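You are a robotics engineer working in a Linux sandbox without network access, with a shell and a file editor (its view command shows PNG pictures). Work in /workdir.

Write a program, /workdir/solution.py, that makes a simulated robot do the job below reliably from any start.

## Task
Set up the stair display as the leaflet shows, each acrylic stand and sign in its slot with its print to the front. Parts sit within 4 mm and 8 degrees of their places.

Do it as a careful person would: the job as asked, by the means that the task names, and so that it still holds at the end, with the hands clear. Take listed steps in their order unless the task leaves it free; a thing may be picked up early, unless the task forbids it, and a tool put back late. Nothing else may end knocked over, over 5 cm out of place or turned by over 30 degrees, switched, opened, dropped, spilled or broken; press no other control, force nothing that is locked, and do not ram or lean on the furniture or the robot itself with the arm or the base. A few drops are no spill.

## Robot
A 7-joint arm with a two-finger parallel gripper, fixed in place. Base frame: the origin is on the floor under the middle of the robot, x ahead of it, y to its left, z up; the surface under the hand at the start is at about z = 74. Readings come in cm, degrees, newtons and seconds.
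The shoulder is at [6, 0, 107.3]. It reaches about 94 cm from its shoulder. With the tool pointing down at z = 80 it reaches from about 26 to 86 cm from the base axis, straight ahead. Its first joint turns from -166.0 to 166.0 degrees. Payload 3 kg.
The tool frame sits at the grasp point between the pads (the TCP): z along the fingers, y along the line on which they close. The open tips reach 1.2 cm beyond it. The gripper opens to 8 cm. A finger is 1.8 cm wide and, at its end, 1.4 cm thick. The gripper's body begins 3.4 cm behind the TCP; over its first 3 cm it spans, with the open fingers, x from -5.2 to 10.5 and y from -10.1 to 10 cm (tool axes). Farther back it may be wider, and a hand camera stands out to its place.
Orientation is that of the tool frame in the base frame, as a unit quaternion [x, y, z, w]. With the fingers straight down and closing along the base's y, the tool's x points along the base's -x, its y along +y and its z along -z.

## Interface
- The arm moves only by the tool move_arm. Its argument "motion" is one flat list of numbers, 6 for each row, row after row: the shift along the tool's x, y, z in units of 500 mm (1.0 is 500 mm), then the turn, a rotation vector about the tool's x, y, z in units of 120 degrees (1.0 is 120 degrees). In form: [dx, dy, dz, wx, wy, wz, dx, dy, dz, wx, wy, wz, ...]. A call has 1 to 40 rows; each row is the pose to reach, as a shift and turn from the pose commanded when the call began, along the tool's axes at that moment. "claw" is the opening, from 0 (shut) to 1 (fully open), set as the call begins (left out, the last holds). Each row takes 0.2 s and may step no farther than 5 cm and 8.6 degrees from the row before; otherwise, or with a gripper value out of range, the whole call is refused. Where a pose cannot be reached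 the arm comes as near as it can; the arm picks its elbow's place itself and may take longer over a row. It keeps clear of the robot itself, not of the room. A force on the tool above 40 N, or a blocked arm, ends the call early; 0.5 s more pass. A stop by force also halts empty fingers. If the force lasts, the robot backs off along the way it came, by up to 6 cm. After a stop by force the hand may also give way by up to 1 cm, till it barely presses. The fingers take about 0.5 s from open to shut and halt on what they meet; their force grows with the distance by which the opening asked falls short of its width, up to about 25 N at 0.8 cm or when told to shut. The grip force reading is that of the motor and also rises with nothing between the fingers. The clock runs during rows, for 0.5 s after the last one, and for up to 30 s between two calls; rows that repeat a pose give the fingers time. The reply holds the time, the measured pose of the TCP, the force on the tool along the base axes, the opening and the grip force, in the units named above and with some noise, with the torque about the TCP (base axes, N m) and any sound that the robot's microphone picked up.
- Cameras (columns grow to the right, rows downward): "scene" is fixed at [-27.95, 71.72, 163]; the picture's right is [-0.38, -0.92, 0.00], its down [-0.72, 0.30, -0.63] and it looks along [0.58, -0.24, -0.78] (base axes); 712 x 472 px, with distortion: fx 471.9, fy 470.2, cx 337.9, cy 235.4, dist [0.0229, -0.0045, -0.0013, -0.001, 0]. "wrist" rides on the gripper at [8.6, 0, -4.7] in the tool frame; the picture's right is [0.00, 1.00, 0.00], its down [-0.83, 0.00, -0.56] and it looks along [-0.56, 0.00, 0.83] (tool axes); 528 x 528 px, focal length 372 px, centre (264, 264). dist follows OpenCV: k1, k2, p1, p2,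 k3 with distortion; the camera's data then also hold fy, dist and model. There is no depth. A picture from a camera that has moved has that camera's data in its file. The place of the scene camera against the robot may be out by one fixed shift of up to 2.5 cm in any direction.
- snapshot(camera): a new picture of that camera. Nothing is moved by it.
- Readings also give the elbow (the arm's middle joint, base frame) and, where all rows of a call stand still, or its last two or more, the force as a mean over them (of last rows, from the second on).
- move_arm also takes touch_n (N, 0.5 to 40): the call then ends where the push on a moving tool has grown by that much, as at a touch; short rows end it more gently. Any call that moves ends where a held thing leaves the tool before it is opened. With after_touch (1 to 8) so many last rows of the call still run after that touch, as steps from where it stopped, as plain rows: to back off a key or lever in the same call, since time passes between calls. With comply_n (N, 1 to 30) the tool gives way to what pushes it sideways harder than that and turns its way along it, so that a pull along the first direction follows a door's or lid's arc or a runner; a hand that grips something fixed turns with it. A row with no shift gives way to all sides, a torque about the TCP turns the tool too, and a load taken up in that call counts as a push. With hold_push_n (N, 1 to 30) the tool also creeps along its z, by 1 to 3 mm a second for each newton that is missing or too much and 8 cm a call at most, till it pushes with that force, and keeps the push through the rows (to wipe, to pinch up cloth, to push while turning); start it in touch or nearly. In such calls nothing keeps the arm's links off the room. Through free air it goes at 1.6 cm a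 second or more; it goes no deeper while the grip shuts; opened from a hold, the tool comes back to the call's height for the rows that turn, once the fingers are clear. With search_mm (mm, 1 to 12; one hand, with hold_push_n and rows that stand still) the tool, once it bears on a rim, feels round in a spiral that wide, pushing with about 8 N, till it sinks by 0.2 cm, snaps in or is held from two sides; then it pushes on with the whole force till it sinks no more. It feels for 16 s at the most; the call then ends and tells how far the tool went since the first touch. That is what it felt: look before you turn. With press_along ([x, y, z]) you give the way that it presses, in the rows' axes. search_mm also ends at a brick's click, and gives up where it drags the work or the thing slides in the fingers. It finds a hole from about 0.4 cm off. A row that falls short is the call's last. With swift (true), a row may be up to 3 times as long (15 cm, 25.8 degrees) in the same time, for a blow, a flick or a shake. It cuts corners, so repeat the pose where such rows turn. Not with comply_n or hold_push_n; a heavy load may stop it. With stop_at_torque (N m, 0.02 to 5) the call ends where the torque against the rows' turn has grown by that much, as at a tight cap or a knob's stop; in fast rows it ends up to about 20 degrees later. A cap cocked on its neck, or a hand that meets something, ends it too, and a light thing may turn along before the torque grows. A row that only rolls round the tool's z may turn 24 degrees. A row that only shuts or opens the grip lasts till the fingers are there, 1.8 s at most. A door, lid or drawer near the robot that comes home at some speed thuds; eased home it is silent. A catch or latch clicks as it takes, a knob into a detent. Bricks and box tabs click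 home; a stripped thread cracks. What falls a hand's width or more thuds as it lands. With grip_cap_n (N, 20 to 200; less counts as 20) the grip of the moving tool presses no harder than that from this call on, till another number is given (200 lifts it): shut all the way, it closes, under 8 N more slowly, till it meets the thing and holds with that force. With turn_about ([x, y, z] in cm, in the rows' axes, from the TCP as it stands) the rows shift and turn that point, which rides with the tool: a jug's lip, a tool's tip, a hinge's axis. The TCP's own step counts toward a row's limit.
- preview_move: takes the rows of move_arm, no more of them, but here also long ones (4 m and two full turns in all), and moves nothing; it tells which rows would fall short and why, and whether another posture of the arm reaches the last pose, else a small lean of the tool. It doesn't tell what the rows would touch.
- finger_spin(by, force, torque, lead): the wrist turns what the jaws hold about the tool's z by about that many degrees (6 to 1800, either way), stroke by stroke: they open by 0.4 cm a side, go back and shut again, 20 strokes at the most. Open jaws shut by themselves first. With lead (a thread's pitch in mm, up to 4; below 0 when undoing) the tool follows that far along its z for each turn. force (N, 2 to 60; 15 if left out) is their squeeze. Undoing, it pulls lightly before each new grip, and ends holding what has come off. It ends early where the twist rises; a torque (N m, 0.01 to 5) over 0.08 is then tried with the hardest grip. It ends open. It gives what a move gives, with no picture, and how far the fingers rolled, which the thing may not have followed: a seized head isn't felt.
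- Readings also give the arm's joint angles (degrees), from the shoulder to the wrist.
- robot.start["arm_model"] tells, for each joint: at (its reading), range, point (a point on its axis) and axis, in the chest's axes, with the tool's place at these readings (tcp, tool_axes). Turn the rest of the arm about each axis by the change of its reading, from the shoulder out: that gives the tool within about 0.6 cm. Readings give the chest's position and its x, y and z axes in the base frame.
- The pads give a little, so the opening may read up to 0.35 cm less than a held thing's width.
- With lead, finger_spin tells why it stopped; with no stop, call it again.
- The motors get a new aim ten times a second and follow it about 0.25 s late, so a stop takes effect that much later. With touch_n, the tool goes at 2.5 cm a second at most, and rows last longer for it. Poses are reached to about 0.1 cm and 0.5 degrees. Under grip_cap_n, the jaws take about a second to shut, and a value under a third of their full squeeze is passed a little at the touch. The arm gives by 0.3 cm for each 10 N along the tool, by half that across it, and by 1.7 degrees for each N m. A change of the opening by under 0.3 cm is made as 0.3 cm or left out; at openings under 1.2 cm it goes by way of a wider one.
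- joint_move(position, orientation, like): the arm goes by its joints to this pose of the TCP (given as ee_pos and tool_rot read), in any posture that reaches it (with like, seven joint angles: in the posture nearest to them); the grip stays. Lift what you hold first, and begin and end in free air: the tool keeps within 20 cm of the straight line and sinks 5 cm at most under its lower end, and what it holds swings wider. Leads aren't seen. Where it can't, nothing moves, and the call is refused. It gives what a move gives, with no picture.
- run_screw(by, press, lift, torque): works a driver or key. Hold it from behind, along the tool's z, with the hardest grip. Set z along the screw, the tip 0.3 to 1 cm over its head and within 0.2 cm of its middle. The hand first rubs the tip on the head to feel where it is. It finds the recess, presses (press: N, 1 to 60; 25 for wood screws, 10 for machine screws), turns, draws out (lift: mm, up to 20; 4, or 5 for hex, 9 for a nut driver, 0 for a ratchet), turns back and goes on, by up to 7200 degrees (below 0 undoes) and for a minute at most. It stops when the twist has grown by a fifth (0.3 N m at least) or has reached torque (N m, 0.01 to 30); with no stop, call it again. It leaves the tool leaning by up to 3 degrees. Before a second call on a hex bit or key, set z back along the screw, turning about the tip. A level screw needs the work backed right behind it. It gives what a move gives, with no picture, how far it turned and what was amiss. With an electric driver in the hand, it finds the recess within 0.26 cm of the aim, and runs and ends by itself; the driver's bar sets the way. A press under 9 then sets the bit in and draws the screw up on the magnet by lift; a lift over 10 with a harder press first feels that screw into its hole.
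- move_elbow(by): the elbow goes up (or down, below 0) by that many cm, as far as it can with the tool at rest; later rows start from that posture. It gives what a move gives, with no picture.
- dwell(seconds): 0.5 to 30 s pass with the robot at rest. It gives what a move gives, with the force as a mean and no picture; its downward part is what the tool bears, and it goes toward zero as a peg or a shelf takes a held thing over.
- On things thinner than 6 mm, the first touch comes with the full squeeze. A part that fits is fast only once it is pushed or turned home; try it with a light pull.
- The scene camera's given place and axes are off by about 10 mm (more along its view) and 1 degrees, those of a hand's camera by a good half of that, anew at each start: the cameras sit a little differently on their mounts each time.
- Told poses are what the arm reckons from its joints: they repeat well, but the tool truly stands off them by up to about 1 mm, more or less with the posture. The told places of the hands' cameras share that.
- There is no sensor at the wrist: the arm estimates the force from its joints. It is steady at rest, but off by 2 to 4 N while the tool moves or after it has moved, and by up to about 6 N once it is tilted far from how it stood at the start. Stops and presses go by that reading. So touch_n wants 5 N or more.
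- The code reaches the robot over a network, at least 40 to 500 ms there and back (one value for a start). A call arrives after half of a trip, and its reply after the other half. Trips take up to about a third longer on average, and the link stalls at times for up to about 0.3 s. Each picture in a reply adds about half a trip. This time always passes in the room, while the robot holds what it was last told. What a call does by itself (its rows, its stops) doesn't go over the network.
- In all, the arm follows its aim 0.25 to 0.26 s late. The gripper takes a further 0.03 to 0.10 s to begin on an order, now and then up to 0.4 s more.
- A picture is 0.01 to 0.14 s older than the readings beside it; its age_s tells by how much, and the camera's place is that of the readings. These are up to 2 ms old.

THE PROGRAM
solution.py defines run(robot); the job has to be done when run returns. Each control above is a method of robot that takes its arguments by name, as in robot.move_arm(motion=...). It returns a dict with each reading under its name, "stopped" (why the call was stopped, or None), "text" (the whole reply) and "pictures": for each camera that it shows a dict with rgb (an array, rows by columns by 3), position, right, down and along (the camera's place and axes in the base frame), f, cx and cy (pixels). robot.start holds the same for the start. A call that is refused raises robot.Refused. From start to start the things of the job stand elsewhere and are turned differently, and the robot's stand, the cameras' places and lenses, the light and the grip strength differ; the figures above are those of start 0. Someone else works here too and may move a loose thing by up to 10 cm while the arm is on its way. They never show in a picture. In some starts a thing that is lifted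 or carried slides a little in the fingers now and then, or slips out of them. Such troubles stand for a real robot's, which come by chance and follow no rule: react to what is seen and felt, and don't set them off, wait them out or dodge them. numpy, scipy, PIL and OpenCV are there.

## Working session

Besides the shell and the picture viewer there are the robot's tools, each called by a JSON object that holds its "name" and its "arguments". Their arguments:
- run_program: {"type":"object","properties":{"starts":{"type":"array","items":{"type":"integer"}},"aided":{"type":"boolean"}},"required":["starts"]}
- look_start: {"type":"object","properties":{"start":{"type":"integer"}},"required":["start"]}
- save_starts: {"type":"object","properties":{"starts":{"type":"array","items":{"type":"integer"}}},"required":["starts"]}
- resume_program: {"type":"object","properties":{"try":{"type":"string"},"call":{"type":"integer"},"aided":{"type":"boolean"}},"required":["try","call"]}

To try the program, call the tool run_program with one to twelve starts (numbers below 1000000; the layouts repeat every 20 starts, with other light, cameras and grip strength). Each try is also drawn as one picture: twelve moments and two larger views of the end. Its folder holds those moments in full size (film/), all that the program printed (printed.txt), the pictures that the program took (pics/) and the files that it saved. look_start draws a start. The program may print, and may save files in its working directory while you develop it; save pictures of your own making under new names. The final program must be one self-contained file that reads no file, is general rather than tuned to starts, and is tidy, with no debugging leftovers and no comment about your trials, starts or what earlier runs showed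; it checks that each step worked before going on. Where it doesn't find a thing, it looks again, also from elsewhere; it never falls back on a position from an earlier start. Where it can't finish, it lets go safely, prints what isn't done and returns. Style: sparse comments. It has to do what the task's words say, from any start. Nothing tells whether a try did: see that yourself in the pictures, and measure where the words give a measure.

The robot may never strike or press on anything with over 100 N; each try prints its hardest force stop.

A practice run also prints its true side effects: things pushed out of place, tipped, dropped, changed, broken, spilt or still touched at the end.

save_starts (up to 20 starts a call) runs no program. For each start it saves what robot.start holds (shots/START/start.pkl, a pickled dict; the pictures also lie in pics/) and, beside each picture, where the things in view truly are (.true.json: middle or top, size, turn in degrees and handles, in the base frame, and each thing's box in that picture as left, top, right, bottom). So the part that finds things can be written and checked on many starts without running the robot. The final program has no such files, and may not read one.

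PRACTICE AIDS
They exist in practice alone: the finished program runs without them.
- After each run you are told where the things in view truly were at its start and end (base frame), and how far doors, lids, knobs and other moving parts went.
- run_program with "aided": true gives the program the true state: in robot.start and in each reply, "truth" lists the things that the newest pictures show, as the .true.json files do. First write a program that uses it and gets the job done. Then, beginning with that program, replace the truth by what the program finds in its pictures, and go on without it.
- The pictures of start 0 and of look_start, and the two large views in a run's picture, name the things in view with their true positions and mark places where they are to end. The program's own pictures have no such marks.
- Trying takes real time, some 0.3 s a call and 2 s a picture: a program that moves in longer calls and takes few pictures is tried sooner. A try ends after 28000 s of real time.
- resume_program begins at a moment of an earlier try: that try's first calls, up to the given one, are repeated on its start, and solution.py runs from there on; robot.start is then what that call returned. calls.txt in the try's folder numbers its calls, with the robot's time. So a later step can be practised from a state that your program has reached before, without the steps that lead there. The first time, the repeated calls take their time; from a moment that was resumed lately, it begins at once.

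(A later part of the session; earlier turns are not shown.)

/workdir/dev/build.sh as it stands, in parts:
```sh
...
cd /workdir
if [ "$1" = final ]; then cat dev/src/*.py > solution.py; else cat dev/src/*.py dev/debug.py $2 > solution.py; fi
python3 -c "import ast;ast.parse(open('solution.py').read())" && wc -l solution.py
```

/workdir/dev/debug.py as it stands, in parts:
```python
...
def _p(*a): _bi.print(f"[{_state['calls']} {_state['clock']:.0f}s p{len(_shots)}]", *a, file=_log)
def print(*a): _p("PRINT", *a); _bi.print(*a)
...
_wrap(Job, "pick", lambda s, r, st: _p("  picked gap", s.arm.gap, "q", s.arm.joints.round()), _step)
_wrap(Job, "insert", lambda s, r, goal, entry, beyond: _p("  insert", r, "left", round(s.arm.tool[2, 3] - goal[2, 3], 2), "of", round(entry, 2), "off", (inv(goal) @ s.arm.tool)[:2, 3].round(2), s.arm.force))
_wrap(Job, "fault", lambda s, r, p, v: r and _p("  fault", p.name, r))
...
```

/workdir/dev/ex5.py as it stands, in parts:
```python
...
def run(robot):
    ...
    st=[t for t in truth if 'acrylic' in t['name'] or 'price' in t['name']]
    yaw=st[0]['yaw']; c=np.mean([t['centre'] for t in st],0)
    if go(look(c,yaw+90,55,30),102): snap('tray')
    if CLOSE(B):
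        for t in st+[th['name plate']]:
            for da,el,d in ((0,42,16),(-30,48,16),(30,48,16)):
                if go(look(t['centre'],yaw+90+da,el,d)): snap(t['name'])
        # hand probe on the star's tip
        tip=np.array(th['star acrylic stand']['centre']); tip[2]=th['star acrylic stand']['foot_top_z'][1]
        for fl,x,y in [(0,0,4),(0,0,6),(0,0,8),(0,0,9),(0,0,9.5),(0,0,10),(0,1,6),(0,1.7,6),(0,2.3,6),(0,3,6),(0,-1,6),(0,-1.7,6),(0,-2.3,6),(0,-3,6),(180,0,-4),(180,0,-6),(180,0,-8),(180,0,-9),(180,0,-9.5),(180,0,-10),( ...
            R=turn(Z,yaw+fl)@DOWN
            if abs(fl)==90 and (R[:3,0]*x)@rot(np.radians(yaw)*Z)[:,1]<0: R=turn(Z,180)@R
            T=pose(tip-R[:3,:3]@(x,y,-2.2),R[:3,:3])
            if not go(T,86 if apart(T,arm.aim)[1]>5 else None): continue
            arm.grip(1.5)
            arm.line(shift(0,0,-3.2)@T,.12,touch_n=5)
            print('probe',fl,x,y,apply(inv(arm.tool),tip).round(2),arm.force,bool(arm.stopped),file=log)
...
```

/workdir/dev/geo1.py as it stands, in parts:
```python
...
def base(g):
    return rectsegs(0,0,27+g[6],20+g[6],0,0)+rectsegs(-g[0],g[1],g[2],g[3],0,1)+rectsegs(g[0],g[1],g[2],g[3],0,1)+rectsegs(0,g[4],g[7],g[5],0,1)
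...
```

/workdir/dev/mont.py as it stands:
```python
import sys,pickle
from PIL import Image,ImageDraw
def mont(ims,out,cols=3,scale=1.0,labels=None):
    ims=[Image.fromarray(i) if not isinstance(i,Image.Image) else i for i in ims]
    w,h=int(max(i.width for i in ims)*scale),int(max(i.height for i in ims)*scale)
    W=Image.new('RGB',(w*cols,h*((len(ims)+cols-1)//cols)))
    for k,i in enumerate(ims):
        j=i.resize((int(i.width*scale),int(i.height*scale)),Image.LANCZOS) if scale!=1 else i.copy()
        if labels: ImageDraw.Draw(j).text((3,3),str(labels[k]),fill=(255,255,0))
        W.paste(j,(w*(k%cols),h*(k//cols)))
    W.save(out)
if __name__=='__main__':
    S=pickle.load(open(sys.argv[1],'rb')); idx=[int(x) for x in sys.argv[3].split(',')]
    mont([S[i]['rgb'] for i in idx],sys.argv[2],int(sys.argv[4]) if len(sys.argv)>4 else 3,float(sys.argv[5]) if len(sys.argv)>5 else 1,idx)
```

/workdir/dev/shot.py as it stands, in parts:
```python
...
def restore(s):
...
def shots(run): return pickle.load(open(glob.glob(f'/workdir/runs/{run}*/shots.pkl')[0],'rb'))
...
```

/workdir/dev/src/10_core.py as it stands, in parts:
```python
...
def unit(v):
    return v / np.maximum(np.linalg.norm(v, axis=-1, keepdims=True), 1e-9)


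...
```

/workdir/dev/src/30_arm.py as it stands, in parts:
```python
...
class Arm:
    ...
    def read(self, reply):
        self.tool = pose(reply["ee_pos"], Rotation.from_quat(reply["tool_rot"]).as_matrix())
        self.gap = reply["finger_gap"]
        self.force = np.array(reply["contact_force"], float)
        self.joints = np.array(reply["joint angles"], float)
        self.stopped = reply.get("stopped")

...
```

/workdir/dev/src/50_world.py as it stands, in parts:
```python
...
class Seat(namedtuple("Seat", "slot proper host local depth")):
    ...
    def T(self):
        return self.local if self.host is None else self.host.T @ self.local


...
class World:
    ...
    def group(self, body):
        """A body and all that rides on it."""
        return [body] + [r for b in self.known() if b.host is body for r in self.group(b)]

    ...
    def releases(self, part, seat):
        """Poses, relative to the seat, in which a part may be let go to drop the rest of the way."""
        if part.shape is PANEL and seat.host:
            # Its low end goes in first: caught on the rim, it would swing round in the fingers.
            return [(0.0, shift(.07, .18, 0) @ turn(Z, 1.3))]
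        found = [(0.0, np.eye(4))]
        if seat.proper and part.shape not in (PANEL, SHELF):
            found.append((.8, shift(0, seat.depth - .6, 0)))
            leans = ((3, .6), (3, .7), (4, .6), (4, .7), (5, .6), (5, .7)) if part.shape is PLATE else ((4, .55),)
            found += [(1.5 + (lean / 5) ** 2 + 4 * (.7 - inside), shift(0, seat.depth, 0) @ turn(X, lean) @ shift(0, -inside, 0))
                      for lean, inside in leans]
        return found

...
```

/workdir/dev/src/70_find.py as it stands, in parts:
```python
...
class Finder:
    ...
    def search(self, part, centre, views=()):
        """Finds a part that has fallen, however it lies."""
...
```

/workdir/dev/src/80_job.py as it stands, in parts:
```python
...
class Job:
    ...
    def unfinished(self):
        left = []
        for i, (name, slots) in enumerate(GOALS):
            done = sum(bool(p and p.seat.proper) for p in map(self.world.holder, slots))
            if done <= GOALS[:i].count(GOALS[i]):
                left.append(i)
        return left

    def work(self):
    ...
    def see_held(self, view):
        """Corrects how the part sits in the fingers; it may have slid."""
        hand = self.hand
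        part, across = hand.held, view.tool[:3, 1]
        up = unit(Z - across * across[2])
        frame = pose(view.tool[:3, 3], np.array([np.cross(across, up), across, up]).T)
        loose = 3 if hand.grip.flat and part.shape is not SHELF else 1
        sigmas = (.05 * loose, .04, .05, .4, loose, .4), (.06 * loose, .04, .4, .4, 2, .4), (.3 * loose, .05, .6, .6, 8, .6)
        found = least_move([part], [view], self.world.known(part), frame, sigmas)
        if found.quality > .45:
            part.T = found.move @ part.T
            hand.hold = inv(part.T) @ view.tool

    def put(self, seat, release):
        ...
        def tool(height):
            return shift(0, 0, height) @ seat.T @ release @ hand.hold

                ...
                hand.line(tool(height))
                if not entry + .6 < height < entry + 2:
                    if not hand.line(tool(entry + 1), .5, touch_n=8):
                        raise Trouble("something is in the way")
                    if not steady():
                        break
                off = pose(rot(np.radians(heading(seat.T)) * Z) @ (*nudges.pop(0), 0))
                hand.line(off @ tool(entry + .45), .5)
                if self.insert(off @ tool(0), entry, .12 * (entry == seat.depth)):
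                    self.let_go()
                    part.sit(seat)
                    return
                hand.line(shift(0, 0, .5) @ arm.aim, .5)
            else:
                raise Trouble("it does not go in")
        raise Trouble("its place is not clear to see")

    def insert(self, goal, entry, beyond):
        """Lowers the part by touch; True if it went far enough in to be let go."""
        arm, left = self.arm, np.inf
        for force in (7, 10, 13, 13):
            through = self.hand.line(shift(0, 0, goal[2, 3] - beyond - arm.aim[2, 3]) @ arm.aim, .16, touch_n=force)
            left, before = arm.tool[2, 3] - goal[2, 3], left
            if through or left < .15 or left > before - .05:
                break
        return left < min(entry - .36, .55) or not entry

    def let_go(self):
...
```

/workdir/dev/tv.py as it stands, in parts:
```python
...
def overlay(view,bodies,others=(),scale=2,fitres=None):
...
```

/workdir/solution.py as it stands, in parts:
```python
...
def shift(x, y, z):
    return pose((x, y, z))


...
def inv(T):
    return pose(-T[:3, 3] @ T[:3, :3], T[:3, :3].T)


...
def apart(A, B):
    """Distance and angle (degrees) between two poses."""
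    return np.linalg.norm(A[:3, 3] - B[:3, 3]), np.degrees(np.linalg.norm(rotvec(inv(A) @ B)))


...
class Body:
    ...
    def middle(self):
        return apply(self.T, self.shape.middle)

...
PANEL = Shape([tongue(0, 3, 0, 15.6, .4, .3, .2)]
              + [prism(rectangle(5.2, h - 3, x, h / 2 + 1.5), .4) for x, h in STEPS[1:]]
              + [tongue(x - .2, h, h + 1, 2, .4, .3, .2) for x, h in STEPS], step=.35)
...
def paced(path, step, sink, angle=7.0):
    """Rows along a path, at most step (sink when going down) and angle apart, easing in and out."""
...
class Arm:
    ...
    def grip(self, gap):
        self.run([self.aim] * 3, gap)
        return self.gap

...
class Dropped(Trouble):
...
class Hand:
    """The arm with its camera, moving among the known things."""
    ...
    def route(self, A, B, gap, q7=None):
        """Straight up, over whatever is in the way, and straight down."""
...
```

View /workdir/v/a.png

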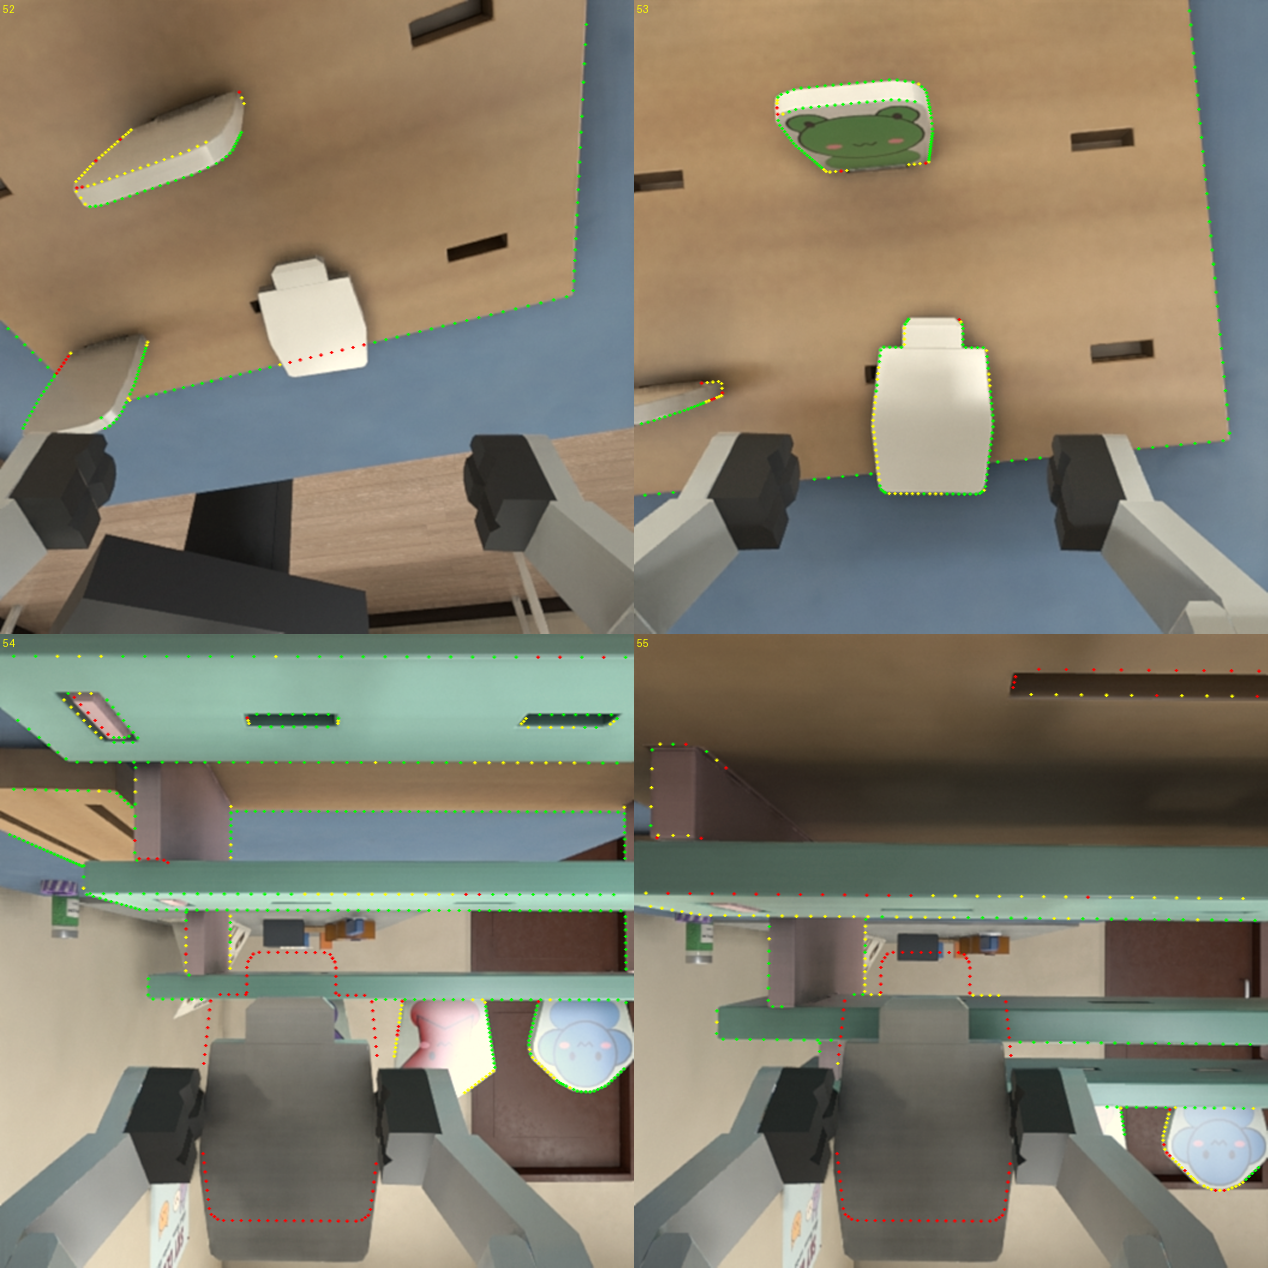

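```bash
cd /workdir && cat > dev/t28.py <<'EOF'
exec(open('/workdir/dev/shot.py').read())
import re
for d in sorted(glob.glob('/workdir/runs/01[789]_*')+glob.glob('/workdir/runs/02*_*')):
    run=d.split('/')[-1]
    if len(sys.argv)>1 and not run.startswith(tuple(sys.argv[1:])): continue
    S=shots(run); L=open(d+'/log.txt').read().split('\n'); step=None; first=False
    for l in L:
        if 'STEP' in l: step=l; first=True
        if 'insert' in l and 'side panel' in step and 'groove' in step and first:
            first=False
            p=int(re.search(r' p(\d+)\]',l).group(1)); s=S[p-1]; v,w=restore(s); w2=restore(S[p])[1]
            tr=s['truth']; b=[t for u in S[:p] if u['truth'] for t in u['truth'] if t['name']=='display base'][-1]
            held=w.bodies[s['held']]
            t=min([t for t in tr if 'panel' in t['name']],key=lambda t:np.linalg.norm(t['centre']-held.middle))
            ax=unit(held.T[:3,0]*(1,1,0))
            cam=(v.eye-v.tool[:3,3])@ax
            print(run[4:],re.search(r'w[\d.]+',step).group(0),re.search(r'tilt\S+',step).group(0),'cam%+.0f'%cam,'held%+.2f'%((t['centre']-held.middle)@ax),'base%+.2f'%((b['centre']-w.base.middle)@ax),'tilt',t['tilt'],'est%.1f'%np.degrees(held.T[2,0]),'|',l.split('insert')[1][:16])
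EOF
python3 dev/t28.py
```

```text
start41 w0.8 tilt15/14 cam+9 held+0.01 base-0.03 tilt 2 est0.9 |  True left 0.44 
start41 w5.2 tilt27/27 cam-0 held+0.05 base-0.07 tilt 1 est0.9 |  True left 0.1 o
start49 w0.8 tilt15/14 cam+9 held+0.03 base-0.02 tilt 1 est1.0 |  True left 0.03 
start49 w5.2 tilt34/34 cam-0 held-0.03 base+0.01 tilt 1 est1.7 |  False left 0.78
start54 w0.8 tilt0/1 cam+8 held+0.05 base+0.07 tilt 1 est1.4 |  True left -0.05
start54 w5.2 tilt48/42 cam-0 held+0.03 base+0.05 tilt 1 est1.3 |  True left -0.03
start548 w0.8 tilt0/1 cam+8 held+0.00 base+0.05 tilt 1 est1.1 |  True left 0.0 o
start548 w0.8 tilt0/1 cam+8 held-0.00 base+0.05 tilt 1 est1.4 |  True left -0.01
start588 w0.8 tilt0/1 cam+9 held-0.13 base-0.02 tilt 1 est1.5 |  True left 0.0 o
start588 w0.8 tilt0/1 cam+9 held-0.10 base-0.05 tilt 1 est1.5 |  True left 0.03 
start603 w5.2 tilt27/27 cam+0 held-0.06 base-0.05 tilt 2 est1.7 |  True left -0.02
start603 w5.2 tilt42/42 cam+0 held-0.01 base+0.03 tilt 2 est1.3 |  True left -0.04
start604 w5.2 tilt20/20 cam+0 held-0.05 base-0.07 tilt 1 est1.4 |  True left -0.02
start604 w5.2 tilt34/34 cam+0 held-0.02 base+0.08 tilt 1 est1.3 |  True left 0.01 
start604 w0.8 tilt15/16 cam+6 held-0.03 base-0.03 tilt 1 est1.4 |  True left 0.0 o
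start619 w0.8 tilt0/1 cam+8 held-0.05 base-0.06 tilt 1 est1.2 |  True left 0.08 
start619 w5.2 tilt20/20 cam+0 held-0.08 base-0.01 tilt 1 est1.3 |  True left -0.01
start62 w0.8 tilt15/14 cam+9 held+0.05 base-0.02 tilt 2 est1.5 |  True left -0.04
start62 w5.2 tilt27/27 cam-0 held+0.04 base-0.03 tilt 1 est1.4 |  False left 0.76
start65 w0.8 tilt0/1 cam-9 held-0.08 base+0.01 tilt 2 est1.1 |  True left 0.02 
start65 w0.8 tilt15/14 cam-7 held-0.02 base-0.01 tilt 2 est1.2 |  True left -0.0 
start66 w0.8 tilt15/14 cam+11 held+0.01 base+0.06 tilt 2 est1.4 |  True left 0.02 
start66 w5.2 tilt34/34 cam-0 held-0.01 base+0.01 tilt 2 est1.4 |  True left 0.04 
start67 w0.8 tilt15/14 cam+10 held+0.04 base+0.02 tilt 2 est1.3 |  True left 0.1 o
start67 w5.2 tilt27/27 cam-0 held+0.06 base+0.04 tilt 2 est1.6 |  True left 0.04 
start70 w0.8 tilt0/1 cam+8 held-0.01 base+0.02 tilt 2 est1.5 |  True left 0.02 
start70 w5.2 tilt10/10 cam+0 held+0.01 base+0.05 tilt 2 est1.2 |  True left -0.03
start71 w0.8 tilt15/14 cam-7 held+0.03 base+0.05 tilt 2 est1.3 |  True left -0.02
start71 w5.2 tilt20/20 cam+0 held+0.08 base+0.02 tilt 1 est1.3 |  True left 0.04 
start72 w0.8 tilt0/1 cam+8 held+0.04 base+0.12 tilt 2 est1.3 |  True left 0.05 
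start72 w5.2 tilt20/20 cam-0 held+0.11 base+0.08 tilt 1 est1.4 |  False left 1.12
start73 w0.8 tilt0/1 cam+8 held+0.02 base+0.03 tilt 1 est1.4 |  True left 0.08 
start73 w0.8 tilt15/14 cam+9 held+0.01 base+0.03 tilt 1 est1.3 |  True left -0.04
start75 w0.8 tilt15/16 cam+7 held+0.01 base+0.05 tilt 2 est1.5 |  True left 0.06 
start75 w5.2 tilt0/1 cam-0 held+0.02 base+0.05 tilt 2 est1.3 |  False left 0.75
start76 w0.8 tilt15/14 cam+10 held-0.05 base+0.03 tilt 2 est1.6 |  True left -0.02
start76 w0.8 tilt15/14 cam+10 held-0.01 base+0.01 tilt 1 est1.3 |  True left -0.01
start77 w0.8 tilt0/1 cam+9 held-0.18 base-0.08 tilt 2 est1.4 |  True left 0.07 
start77 w5.2 tilt10/10 cam-0 held-0.11 base-0.10 tilt 1 est1.0 |  True left 0.01 
start78 w0.8 tilt15/14 cam-7 held+0.02 base+0.02 tilt 1 est1.4 |  True left 0.32 
start78 w5.2 tilt20/20 cam+0 held+0.01 base-0.01 tilt 1 est1.1 |  True left -0.0 
start78 w0.8 tilt0/1 cam-9 held-0.03 base-0.00 tilt 2 est1.1 |  True left 0.03 
```

```bash
cd /workdir && for d in runs/01[378]_*; do awk -v r=$(basename $d) '/STEP/{s=$5" "$6" "$7" "$8} /insert/{for(i=1;i<=NF;i++) if($i=="left"){l=$(i+1); e=$(i+3); ok=$(i-1)}; if(l>0.16) print r,s,ok,l,e}' $d/log.txt; done | sed 's/_start/ /; s/tcp.*\] / /' | cut -c1-70 | column -c 200
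```

```text
bash: column: command not found
```

```bash
cd /workdir && for d in runs/01[378]_*; do awk -v r=$(basename $d) '/STEP/{s=$5; for(i=1;i<=NF;i++) if($i~/^w[0-9]/) s=s" "$i} /insert/{for(i=1;i<=NF;i++) if($i=="left"){l=$(i+1); e=$(i+3); ok=$(i-1)}; if(l>0.16) printf "%s %s %s %s/%s; ", substr(r,10),s,substr(ok,1,1),l,e}' $d/log.txt; done; echo; grep -B12 -A3 "fault name plate" runs/018_start70/log.txt | cut -c1-160
```

```text
43 side w5.2 F 1.37/1.4; 43 fish w0.5 F 1.05/1.0; 43 fish w0.5 T 0.18/1.0; 44 price w4.8 F 0.78/1.0; 48 name w0.5 F 0.52/0.7; 48 name w0.5 F 0.55/0.7; 49 side w0.8 T 0.69/1.4; 49 name w0.5 F 0.54/0.7; 49 name w0.5 F 0.51/0.7; 49 name w0.5 F 0.36/0.7; 49 name w0.5 F 0.59/0.7; 49 name w0.5 F 0.84/0.7; 49 name w0.5 F 0.46/0.7; 49 name w0.5 F 0.6/0.7; 49 name w0.5 F 0.71/0.7; 49 name w0.5 F 0.55/0.7; 49 name w0.5 F 0.74/0.7; 49 name w0.5 F 0.8/0.7; 49 name w0.5 F 0.56/0.7; 49 name w0.5 F 0.52/0.7; 49 name w0.5 F 0.53/0.7; 51 side w0.8 F 1.2/1.4; 51 side w5.2 F 1.18/1.4; 54 side w0.8 T 0.49/1.4; 54 shelf w4.4 F 0.64/1.0; 54 shelf w4.4 F 0.56/1.0; 54 shelf w4.4 F 0.6/1.0; 54 shelf w4.4 F 0.6/1.0; 54 shelf w4.4 F 0.58/1.0; 54 shelf w4.4 F 1.02/1.0; 54 shelf w4.4 F 0.64/1.0; 54 shelf w4.4 F 0.68/1.0; 54 shelf w4.4 F 0.68/1.0; 54 shelf w4.4 F 1.03/1.0; 58 bird w4.1 F 0.8/1.0; 58 bird w4.1 F 0.81/1.0; 58 bird w4.1 F 0.87/1.0; 58 price w4.8 F 0.8/1.0; 58 name w0.5 F 0.47/0.7; 58 name w0.5 F 0.5/0.7; 58 name w0.5 F 0.58/0.7; 41 side w0.8 T 0.44/1.22; 49 side w5.2 F 0.78/1.22; 49 side w5.2 F 0.74/1.22; 49 side w5.2 F 0.93/1.22; 54 cloud w0.5 T 0.25/1.0; 588 name w0.5 F 0.56/0.7; 603 name w0.5 F 0.58/0.6; 62 side w5.2 F 0.76/1.22; 62 side w5.2 F 0.75/1.22; 62 side w5.2 F 0.86/1.22; 67 price w4.8 F 1.0/1.0; 67 price w4.8 F 1.02/1.0; 67 price w4.8 F 0.84/1.0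; 70 name w0.5 F 0.79/0.7; 71 name w0.5 T 0.32/0.7; 72 side w5.2 F 1.12/1.22; 73 bird w0.5 F 0.43/0.55; 75 side w5.2 F 0.75/1.22; 75 side w5.2 F 0.72/1.22; 75 side w5.2 F 0.81/1.22; 78 side w0.8 T 0.32/1.22; 
[269 550s p67]   fit base+14 v1 q0.65/0.89 n162 [-0.04  0.03  0.05] [-0.   0.   0.1]
[271 554s p67]   stop: stopped in row 5: the force on the tool changed by as much a [] [60.16, 19.62, 80.79] [0.6, -2.2, -0.6] 0.36
[272 556s p67]   stop: stopped in row 7: the force on the tool changed by as much a [] [60.18, 19.64, 80.59] [1.2, -0.7, 2.1] 0.36
[273 558s p67]   stop: stopped in row 7: the force on the tool changed by as much a [] [60.13, 19.62, 80.55] [3.7, 0.0, 3.3] 0.36
[273 558s p67]   insert False left 0.79 of 0.7 off [0.08 0.07] [3.7 0.  3.3]
[277 562s p68]   held truth-est [-0.    0.09 -0.49] tilt 5
[277 562s p68]   fit name plate+0 v1 q0.57/0.58 n72 [-0.   -0.01 -0.31] [-0.2 -1.3 -0.1]
[277 562s p68]   fit base+14 v1 q0.75/0.89 n168 [-0.    0.01  0.02] [-0.   0.   0.1]
[279 566s p68]   stop: stopped in row 9: the force on the tool changed by as much a [] [60.16, 19.68, 80.07] [0.8, 0.2, 1.1] 0.36
[279 566s p68]   insert True left -0.02 of 0.7 off [ 0.01 -0.04] [0.8 0.2 1.1]
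[282 570s p69]   fit base+15 v1 q0.56/0.88 n570 [ 0.02 -0.01 -0.02] [ 0.   0.  -0.1]
[282 570s p69]   fit name plate+0 v1 q0.37/0.36 n97 [-0.01  0.    0.  ] [ 0.2 -0.1  0.1]
[282 570s p69]   fault name plate lost
[284 575s p70]   fit base+15 v2 q0.67/0.90 n1463 [ 0.02  0.01 -0.02] [-0.  0.  0.]
[284 575s p70]   fit name plate+0 v2 q0.62/0.61 n204 [-0.02 -0.01  0.02] [ 0.2 -0.   0.1]
[284 575s p70] INSPECT
```

```bash
cd /workdir && python3 - <<'EOF'
def sub(p,a,b):
    s=open(p).read(); assert s.count(a)==1,(p,a,s.count(a)); open(p,'w').write(s.replace(a,b))
sub('dev/src/50_world.py','shift(.07, .18, 0)','shift(.03, .18, 0)')
p='dev/src/80_job.py'
sub(p,'''        if found.quality > .45:
            part.T = found.move @ part.T''','''        if found.quality > .35:
            part.T = found.move @ part.T''')
sub(p,'''                if self.insert(off @ tool(0), entry, .12 * (entry == seat.depth)):
''','''                slack = .22 if part.shape is PANEL and len(nudges) > 1 else min(entry - .36, .55)
                if self.insert(off @ tool(0), .12 * (entry == seat.depth)) < slack or not seat.host:
''')
sub(p,'''    def insert(self, goal, entry, beyond):
        """Lowers the part by touch; True if it went far enough in to be let go."""''','''    def insert(self, goal, beyond):
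        """Lowers the part by touch; gives how far it stays above the goal."""''')
sub(p,'''        return left < min(entry - .36, .55) or not entry
''','''        return left
''')
sub('dev/debug.py','''lambda s, r, goal, entry, beyond: _p("  insert", r, "left", round(s.arm.tool[2, 3] - goal[2, 3], 2), "of", round(entry, 2), "off",''','''lambda s, r, goal, beyond: _p("  insert", r < .3, "left", round(r, 2), "of", "-", "off",''')
EOF
cat > dev/drop.py <<'EOF'

# ---- development only: let go of parts on purpose, to practise the recovery
_rng = np.random.default_rng(int(_tm.time())); _let = set()
_travel = Hand.travel
def _drop_travel(self, T, gap=None):
    if self.held and id(self.held) not in _let:
        _let.add(id(self.held))
        if _rng.random() < {"name plate": 1, "side panel": .35, "shelf": .3}.get(self.held.name, .33):
            start = self.arm.aim
            path = self.route(start, T, self.arm.gap, self.arm.joints[6])
            rows = [r for leg, step in [([start, path[0]], 2.5), (path, 3.2)] if max(apart(leg[0], leg[-1])) > .05 for r in paced(leg, step, 1.6)]
            k = 1 + int(_rng.random() ** 1.5 * .8 * (len(rows) - 2))
            self.run(rows[:k]); _p("PRINT LETGO", self.held.name, self.held.middle.round(), f"{k}/{len(rows)}")
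            self.arm.run(rows[k:k + 4], min(8, self.grip.width + 1.5)); self.arm.grip(0)
            self.held.T = self.arm.tool @ inv(self.hold)
            raise Dropped("let go")
    return _travel(self, T, gap)
Hand.travel = _drop_travel
EOF
cat dev/build.sh; dev/build.sh; cat dev/drop.py >> solution.py; python3 -c "import solution"; rm -f log.txt
```

```text
#!/bin/bash
cd /workdir
if [ "$1" = final ]; then cat dev/src/*.py > solution.py; else cat dev/src/*.py dev/debug.py $2 > solution.py; fi
python3 -c "import ast;ast.parse(open('solution.py').read())" && wc -l solution.py
1824 solution.py
```

{"name": "run_program", "arguments": {"starts": [80,81,85,89], "aided": true}}

```text
start 80: the program ran to its end; ended at 202 s after 105 calls; force stops 0; side effects: none; picture: runs/019_start80/film.png
truly, at the start (base frame, cm): display base middle [46.6, 53.7, 75.1], turned 36.0 degrees; stepped side panel middle [35.7, 77.5, 80.6], turned -34.0 degrees; stepped side panel middle [39.1, 82.4, 80.6], turned -34.0 degrees; slotted shelf middle [7.8, 62.7, 74.5], turned -44.0 degrees; slotted shelf middle [15.3, 64.1, 74.5], turned -45.0 degrees; slotted shelf middle [22.1, 72.1, 74.5], turned -32.0 degrees; frog acrylic stand middle [58.6, 21.8, 77.9], turned -46.0 degrees; price sign middle [69.5, 21.2, 77.7], turned -46.0 degrees; bird acrylic stand middle [58.5, 32.8, 77.7], turned -46.0 degrees; cat acrylic stand middle [58.7, 10.8, 78.0], turned -46.0 degrees; rabbit acrylic stand middle [64.0, 27.0, 78.3], turned -46.0 degrees; bear acrylic stand middle [47.6, 22.4, 77.9], turned -46.0 degrees; cloud acrylic stand middle [64.1, 16.0, 77.7], turned -46.0 degrees; star acrylic stand middle [53.2, 16.6, 78.0], turned -46.0 degrees; fish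 acrylic stand middle [53.1, 27.5, 77.7], turned -46.0 degrees; name plate middle [69.3, 32.0, 77.0], turned -46.0 degrees
truly, at the end (base frame, cm): display base middle [46.6, 53.7, 75.1], turned 36.0 degrees; stepped side panel middle [50.6, 79.8, 76.4], turned -44.0 degrees; stepped side panel middle [37.2, 48.2, 80.4], turned 126.0 degrees; slotted shelf middle [7.8, 62.7, 74.5], turned -44.0 degrees; slotted shelf middle [15.3, 64.1, 74.5], turned -45.0 degrees; slotted shelf middle [22.1, 72.1, 74.5], turned -32.0 degrees; frog acrylic stand middle [58.6, 21.8, 77.9], turned -46.0 degrees; price sign middle [69.5, 21.2, 77.7], turned -46.0 degrees; bird acrylic stand middle [58.5, 32.8, 77.7], turned -46.0 degrees; cat acrylic stand middle [58.7, 10.8, 78.0], turned -46.0 degrees; rabbit acrylic stand middle [64.0, 27.0, 78.3], turned -46.0 degrees; bear acrylic stand middle [47.6, 22.4, 77.9], turned -46.0 degrees; cloud acrylic stand middle [64.1, 16.0, 77.7], turned -46.0 degrees; star acrylic stand middle [53.2, 16.6, 78.0], turned -46.0 degrees; fish acrylic stand middle [53.1, 27.5, 77.7], turned -46.0 degrees; name plate middle [69.3, 32.0, 77.0], turned -46.0 degrees
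side panel: let go
side panel: the side panel slipped out of the fingers
side panel: no way to grip it
side panel: no way to grip it
side panel: no way to grip it
side panel: no way to grip it
side panel: no way to grip it
side panel: no way to grip it
side panel: no way to grip it
side panel: no way to grip it
Not in place: side panel, shelf, shelf, shelf, cloud, star, fish, cat, rabbit, bear, frog, bird, price, name plate

start 81: the program ran to its end; ended at 1495 s after 698 calls; force stops 0; side effects: stair rabbit on the floor; picture: runs/019_start81/film.png
truly, at the start (base frame, cm): display base middle [29.8, 47.8, 75.1], turned -140.0 degrees; stepped side panel middle [28.5, 81.0, 80.6], turned -51.0 degrees; stepped side panel middle [33.2, 84.8, 80.6], turned -51.0 degrees; slotted shelf middle [-0.5, 61.3, 74.5], turned -36.0 degrees; slotted shelf middle [8.3, 64.1, 74.5], turned -45.0 degrees; slotted shelf middle [15.7, 73.7, 74.5], turned -46.0 degrees; frog acrylic stand middle [52.6, 22.4, 77.9], turned -28.0 degrees; price sign middle [63.2, 25.2, 77.7], turned -28.0 degrees; bird acrylic stand middle [49.1, 32.8, 77.7], turned -28.0 degrees; cat acrylic stand middle [56.1, 12.0, 78.0], turned -28.0 degrees; rabbit acrylic stand middle [56.2, 29.0, 78.3], turned -28.0 degrees; bear acrylic stand middle [42.0, 19.6, 77.9], turned -28.0 degrees; cloud acrylic stand middle [59.7, 18.6, 77.7], turned -28.0 degrees; star acrylic stand middle [49.1, 15.8, 78.0], turned -28.0 degrees; fish acrylic stand middle [45.6, 26.1, 77.7], turned -28.0 degrees; name plate middle [59.6, 35.4, 77.0], turned -28.0 degrees
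truly, at the end (base frame, cm): display base middle [29.8, 47.8, 75.1], turned -140.0 degrees; stepped side panel middle [38.8, 53.8, 80.4], turned -50.0 degrees; stepped side panel middle [22.2, 40.0, 80.4], turned -50.0 degrees; slotted shelf middle [27.0, 51.0, 78.3], turned -140.0 degrees; slotted shelf middle [30.4, 47.1, 81.9], turned -140.0 degrees; slotted shelf middle [33.7, 43.0, 85.5], turned -140.0 degrees; frog acrylic stand middle [32.0, 55.1, 80.6], turned -140.0 degrees; price sign middle [27.0, 51.0, 80.5], turned -140.0 degrees; bird acrylic stand middle [40.1, 45.6, 76.4], turned 38.0 degrees; cat acrylic stand middle [54.1, 22.0, 76.3], turned 41.0 degrees; bear acrylic stand middle [25.5, 43.0, 84.2], turned -140.0 degrees; cloud acrylic stand middle [38.6, 47.2, 87.7], turned -140.0 degrees; star acrylic stand middle [33.7, 43.0, 88.0], turned -140.0 degrees; fish acrylic stand middle [28.8, 38.9, 87.7], turned -140.0 degrees; name plate middle [24.3, 54.3, 76.8], turned -140.0 degrees; small slotted block middle [30.9, 82.9, 75.1], turned -51.0 degrees
side panel: let go
side panel: the side panel slipped out of the fingers
cat: let go
cat: no way to grip it
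cat: no way to grip it
cat: no way to grip it
cat: no way to grip it
cat: no way to grip it
cat: no way to grip it
cat: no way to grip it
cat: no way to grip it
cat: no way to grip it
rabbit: let go
no place to look from
rabbit: the rabbit is not to be seen
rabbit: the rabbit is not to be seen
rabbit: the rabbit is not to be seen
rabbit: the rabbit is not to be seen
rabbit: the rabbit is not to be seen
rabbit: no place to look from
rabbit: the rabbit is not to be seen
rabbit: the rabbit is not to be seen
rabbit: the rabbit is not to be seen
bear: let go
frog: it was not in its slot
bird: let go
bird: no way to grip it
bird: no way to grip it
bird: no way to grip it
bird: no way to grip it
bird: no way to grip it
bird: no way to grip it
bird: no way to grip it
bird: no way to grip it
bird: no way to grip it
name plate: let go
name plate: it does not go in
Not in place: cat, rabbit, bird

start 85: the program ran to its end; ended at 615 s after 332 calls; force stops 0; side effects: none; picture: runs/019_start85/film.png
truly, at the start (base frame, cm): display base middle [36.1, 46.1, 75.1], turned 35.0 degrees; stepped side panel middle [25.3, 71.3, 80.6], turned -30.0 degrees; stepped side panel middle [28.3, 76.5, 80.6], turned -30.0 degrees; slotted shelf middle [2.4, 57.6, 74.5], turned -40.0 degrees; slotted shelf middle [10.2, 60.0, 74.5], turned -45.0 degrees; slotted shelf middle [17.3, 65.4, 74.5], turned -51.0 degrees; frog acrylic stand middle [59.0, 20.0, 77.9], turned -58.0 degrees; price sign middle [69.6, 17.2, 77.7], turned -58.0 degrees; bird acrylic stand middle [61.1, 30.7, 77.7], turned -58.0 degrees; cat acrylic stand middle [56.9, 9.2, 78.0], turned -58.0 degrees; rabbit acrylic stand middle [65.4, 24.0, 78.3], turned -58.0 degrees; bear acrylic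 stand middle [48.4, 22.8, 77.9], turned -58.0 degrees; cloud acrylic stand middle [63.3, 13.2, 77.7], turned -58.0 degrees; star acrylic stand middle [52.7, 16.0, 78.0], turned -58.0 degrees; fish acrylic stand middle [54.8, 26.7, 77.7], turned -58.0 degrees; name plate middle [71.6, 27.8, 77.0], turned -58.0 degrees
truly, at the end (base frame, cm): display base middle [36.1, 46.1, 75.1], turned 35.0 degrees; stepped side panel middle [44.3, 53.2, 80.4], turned 125.0 degrees; stepped side panel middle [26.6, 40.9, 80.4], turned 125.0 degrees; slotted shelf middle [32.6, 51.2, 85.5], turned -145.0 degrees; slotted shelf middle [38.6, 42.6, 78.3], turned -145.0 degrees; slotted shelf middle [35.6, 46.9, 81.9], turned -145.0 degrees; frog acrylic stand middle [33.3, 39.0, 80.6], turned 34.0 degrees; price sign middle [38.6, 42.6, 80.5], turned 34.0 degrees; bird acrylic stand middle [43.8, 46.3, 80.5], turned 35.0 degrees; cat acrylic stand middle [30.3, 43.2, 84.4], turned 35.0 degrees; rabbit acrylic stand middle [35.6, 46.9, 84.7], turned 35.0 degrees; bear acrylic stand middle [40.8, 50.5, 84.2], turned 35.0 degrees; cloud acrylic stand middle [27.4, 47.6, 87.7], turned 35.0 degrees; star acrylic stand middle [32.6, 51.2, 88.0], turned 35.0 degrees; fish acrylic stand middle [38.0, 54.9, 87.7], turned 35.0 degrees; name plate middle [54.4, 36.5, 76.0], turned -7.0 degrees
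side panel: let go
name plate: let go
name plate: no way to grip it
name plate: no way to grip it
name plate: no way to grip it
name plate: no way to grip it
name plate: no way to grip it
name plate: no way to grip it
name plate: no way to grip it
name plate: no way to grip it
name plate: no way to grip it
Not in place: name plate

start 89: the program ran to its end; ended at 915 s after 496 calls; force stops 0; side effects: none; picture: runs/019_start89/film.png
truly, at the start (base frame, cm): display base middle [56.1, 21.5, 75.1], turned -87.0 degrees; stepped side panel middle [70.2, 54.2, 80.6], turned -84.0 degrees; stepped side panel middle [76.2, 54.8, 80.6], turned -84.0 degrees; slotted shelf middle [44.2, 52.1, 74.5], turned -91.0 degrees; slotted shelf middle [51.7, 56.0, 74.5], turned -86.0 degrees; slotted shelf middle [61.1, 50.8, 74.5], turned -100.0 degrees; frog acrylic stand middle [59.7, -7.1, 77.9], turned -88.0 degrees; price sign middle [67.4, -14.8, 77.7], turned -88.0 degrees; bird acrylic stand middle [66.9, 1.1, 77.7], turned -88.0 degrees; cat acrylic stand middle [52.4, -15.4, 78.0], turned -88.0 degrees; rabbit acrylic stand middle [67.2, -6.8, 78.3], turned -88.0 degrees; bear acrylic stand middle [51.9, 0.6, 77.9], turned -88.0 degrees; cloud acrylic stand middle [59.9, -15.1, 77.7], turned -88.0 degrees; star acrylic stand middle [52.2, -7.3, 78.0], turned -88.0 degrees; fish acrylic stand middle [59.4, 0.9, 77.7], turned -88.0 degrees; name plate middle [74.5, -6.6, 77.0], turned -88.0 degrees
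truly, at the end (base frame, cm): display base middle [55.3, 21.5, 75.1], turned -86.0 degrees; stepped side panel middle [55.7, 32.3, 80.4], turned 4.0 degrees; stepped side panel middle [57.3, 10.8, 80.4], turned 4.0 degrees; slotted shelf middle [51.1, 21.2, 78.3], turned -86.0 degrees; slotted shelf middle [56.4, 21.6, 81.9], turned -86.0 degrees; slotted shelf middle [61.5, 22.0, 85.5], turned -86.0 degrees; frog acrylic stand middle [50.6, 27.5, 80.6], turned -86.0 degrees; price sign middle [51.1, 21.2, 80.5], turned -86.0 degrees; bird acrylic stand middle [60.3, 6.3, 76.5], turned -89.0 degrees; cat acrylic stand middle [55.9, 28.0, 84.4], turned -86.0 degrees; rabbit acrylic stand middle [56.3, 21.6, 84.7], turned -86.0 degrees; bear acrylic stand middle [56.8, 15.2, 84.2], turned -86.0 degrees; cloud acrylic stand middle [64.0, 2.7, 78.4], turned 89.0 degrees; star acrylic stand middle [61.5, 22.0, 88.0], turned -86.0 degrees; fish acrylic stand middle [62.0, 15.6, 87.7], turned -86.0 degrees; name plate middle [46.8, 20.8, 76.8], turned -86.0 degrees
side panel: let go
side panel: it did not stay in its slot
shelf: let go
cloud: the cloud slipped out of the fingers
cloud: no way to grip it
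cloud: no way to grip it
cloud: no way to grip it
cloud: no way to grip it
cloud: no way to grip it
cloud: no way to grip it
cloud: no way to grip it
cloud: no way to grip it
cloud: no way to grip it
cat: let go
bird: let go
bird: no way to grip it
bird: no way to grip it
bird: no way to grip it
bird: no way to grip it
bird: no way to grip it
bird: no way to grip it
bird: no way to grip it
bird: no way to grip it
bird: no way to grip it
price: let go
name plate: let go
Not in place: cloud, bird
```

```bash
cd /workdir && for r in 80 81 85 89; do echo == $r; grep -h "LETGO\|found\|slipped" runs/019_start$r/log.txt | sed "s/'name': '[a-z ]*', //; s/'size': [^]]*\], //; s/'foot_top_z'//; s/'centre'://; s/PRINT //" | cut -c1-185; done
```

```text
== 80
[29 64s p11] LETGO side panel [39. 70. 93.] 16/33
[42 86s p16] found side panel [40.98 61.06 77.08] [   3.   -22.3 -122.8] None [{ [41.0, 61.2, 76.9], 'yaw': -125.0, 'tilt': 72, : [73.9, 79.8]}]
[89 174s p27] side panel: the side panel slipped out of the fingers
[100 193s p32] found side panel [50.54 79.61 76.59] [  3.2  13.6 -44. ] None [{ [50.6, 79.8, 76.4], 'yaw': -44.0, 'tilt': 92, : [74.0, 78.8]}]
== 81
[29 63s p11] LETGO side panel [33. 72. 84.] 6/13
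[43 94s p16] found side panel [39.49 74.15 76.14] [  5.6  12.  -53.5] None [{ [39.5, 74.2, 76.1], 'yaw': -54.0, 'tilt': 90, : [74.0, 78.3]}]
[69 143s p21] side panel: the side panel slipped out of the fingers
[80 172s p26] found side panel [44.96 69.05 74.4 ] [  0.    0.  -65.5] None [{ [44.9, 69.1, 74.4], 'yaw': -66.0, 'tilt': 90, : [74.0, 74.8]}]
[247 452s p62] LETGO cat [54. 25. 86.] 8/21
[260 479s p67] found cat [54.76 22.66 77.71] [136.5  51.4 -61.2] None [{ [54.8, 22.7, 77.7], 'yaw': 38.0, 'tilt': 86, : [75.8, 79.7]}]
[268 498s p68] LETGO rabbit [39. 43. 95.] 15/21
[477 1067s p164] LETGO bear [42. 21. 81.] 4/40
[491 1096s p169] found bear [42.99 23.45 76.3 ] [  0.    0.  -18.5] None [{ [43.0, 23.5, 76.3], 'yaw': -19.0, 'tilt': 90, : [76.0, 76.5]}]
[542 1208s p182] found frog [52.42 21.98 77.92] [ 97.7 -24.2 -20.7] None [{ [52.5, 22.1, 77.9], 'yaw': -28.0, 'tilt': 10, : [75.1, 80.7]}]
[567 1257s p187] LETGO bird [45. 37. 87.] 10/40
[580 1287s p192] found bird [40.1  45.55 76.44] [170.1  58.9   0. ] None [{ [40.1, 45.6, 76.4], 'yaw': 38.0, 'tilt': 90, : [76.2, 76.7]}]
[609 1341s p199] LETGO name plate [60. 35. 80.] 1/21
[622 1364s p204] found name plate [59.62 35.32 77.01] [ 87.9 -22.1 -22.1] tray [{ [59.6, 35.4, 77.0], 'yaw': -28.0, 'tilt': 0, : [75.0, 79.0]}]
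== 85
[46 92s p15] LETGO side panel [27. 72. 84.] 5/26
[59 113s p20] found side panel [25.58 65.6  75.72] [-161.    19.8  -10.4] None [{ [25.5, 65.6, 75.7], 'yaw': -15.0, 'tilt': 108, : [72.9, 78.5]}]
[314 552s p78] LETGO name plate [55. 36. 83.] 10/17
[327 575s p83] found name plate [54.43 36.45 76.23] [  -7.9 -123.6  123.3] None [{ [54.4, 36.5, 76.0], 'yaw': -7.0, 'tilt': 0, : [74.0, 78.0]}]
== 89
[29 65s p11] LETGO side panel [70. 54. 83.] 1/16
[42 99s p16] found side panel [70.21 54.27 80.58] [ 71.9 -65.  -65. ] ('rack', -1) [{ [70.2, 54.2, 80.6], 'yaw': -84.0, 'tilt': 0, : [75.0, 86.2]}, {'name': 'stepped side panel', 'centr
[94 188s p30] found side panel [55.69 32.32 81.11] [89.8  6.9 -1.6] None [{ [55.7, 32.3, 81.1], 'yaw': 3.0, 'tilt': 6, : [74.8, 87.4]}]
[170 321s p45] LETGO shelf [53. 52. 86.] 7/18
[183 348s p50] found shelf [53.33 51.55 74.5 ] [  0.    0.  -85.9] None [{ [53.3, 51.5, 74.5], 'yaw': -86.0, 'tilt': 0, : [74.0, 75.0]}, {'name': 'slotted shelf', 'centre': [61.1, 50.8,
[223 415s p58] cloud: the cloud slipped out of the fingers
[234 435s p63] found cloud [64.02  2.77 78.42] [-37.  -84.2  35.5] None [{ [64.0, 2.7, 78.4], 'yaw': 89.0, 'tilt': 138, : [74.9, 82.0]}]
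[274 504s p71] LETGO cat [58.  1. 90.] 9/19
[287 533s p76] found cat [58.4   1.52 78.97] [ 70.6 -67.6 -67.2] None [{ [58.4, 1.5, 79.0], 'yaw': -87.0, 'tilt': 0, : [76.0, 82.0]}]
[367 676s p95] LETGO bird [63.  6. 90.] 7/13
[380 709s p100] found bird [60.3   6.35 76.54] [ 105.8 -101.4  -38.5] None [{ [60.3, 6.3, 76.5], 'yaw': -88.0, 'tilt': 49, : [74.5, 78.5]}]
[388 726s p101] LETGO price [ 67. -15.  81.] 2/18
[401 750s p106] found price [ 67.47 -14.82  77.71] [ 70.2 -67.8 -67.8] ('tray', 8) [{ [67.5, -14.8, 77.7], 'yaw': -88.0, 'tilt': 0, : [75.0, 80.4]}]
[426 797s p111] LETGO name plate [74. -7. 84.] 4/20
[439 825s p116] found name plate [74.44 -6.58 77.01] [ 70.2 -67.9 -67.8] tray [{ [74.4, -6.5, 77.0], 'yaw': -88.0, 'tilt': 0, : [75.0, 79.0]}]
```

```bash
cd /workdir && cat > dev/ms.py <<'EOF'
# python3 dev/ms.py out run:idx run:idx ... (raw pictures)
exec(open('/workdir/dev/tv.py').read()); exec(open('/workdir/dev/shot.py').read().split('\n',2)[2].split("if sys.argv[0]")[0])
ims=[];lab=[];C={}
for a in sys.argv[2:]:
    r,i=a.split(':'); C.setdefault(r,None); C[r]=C[r] or shots(r); v,w=restore(C[r][int(i)-1])
    ims.append(cv2.resize(overlay(v,[],scale=1)[40:460,54:474],(350,350),interpolation=cv2.INTER_AREA)); lab.append(a[-6:])
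mont(ims,'/workdir/v/'+sys.argv[1]+'.png',4,1,lab)
EOF
python3 dev/ms.py a 019_start80:16 019_start80:31 019_start80:32 019_start81:66 019_start81:67 019_start81:192 019_start85:82 019_start85:83 019_start89:62 019_start89:63 019_start89:99 019_start89:100
```

```text
(no output)
```

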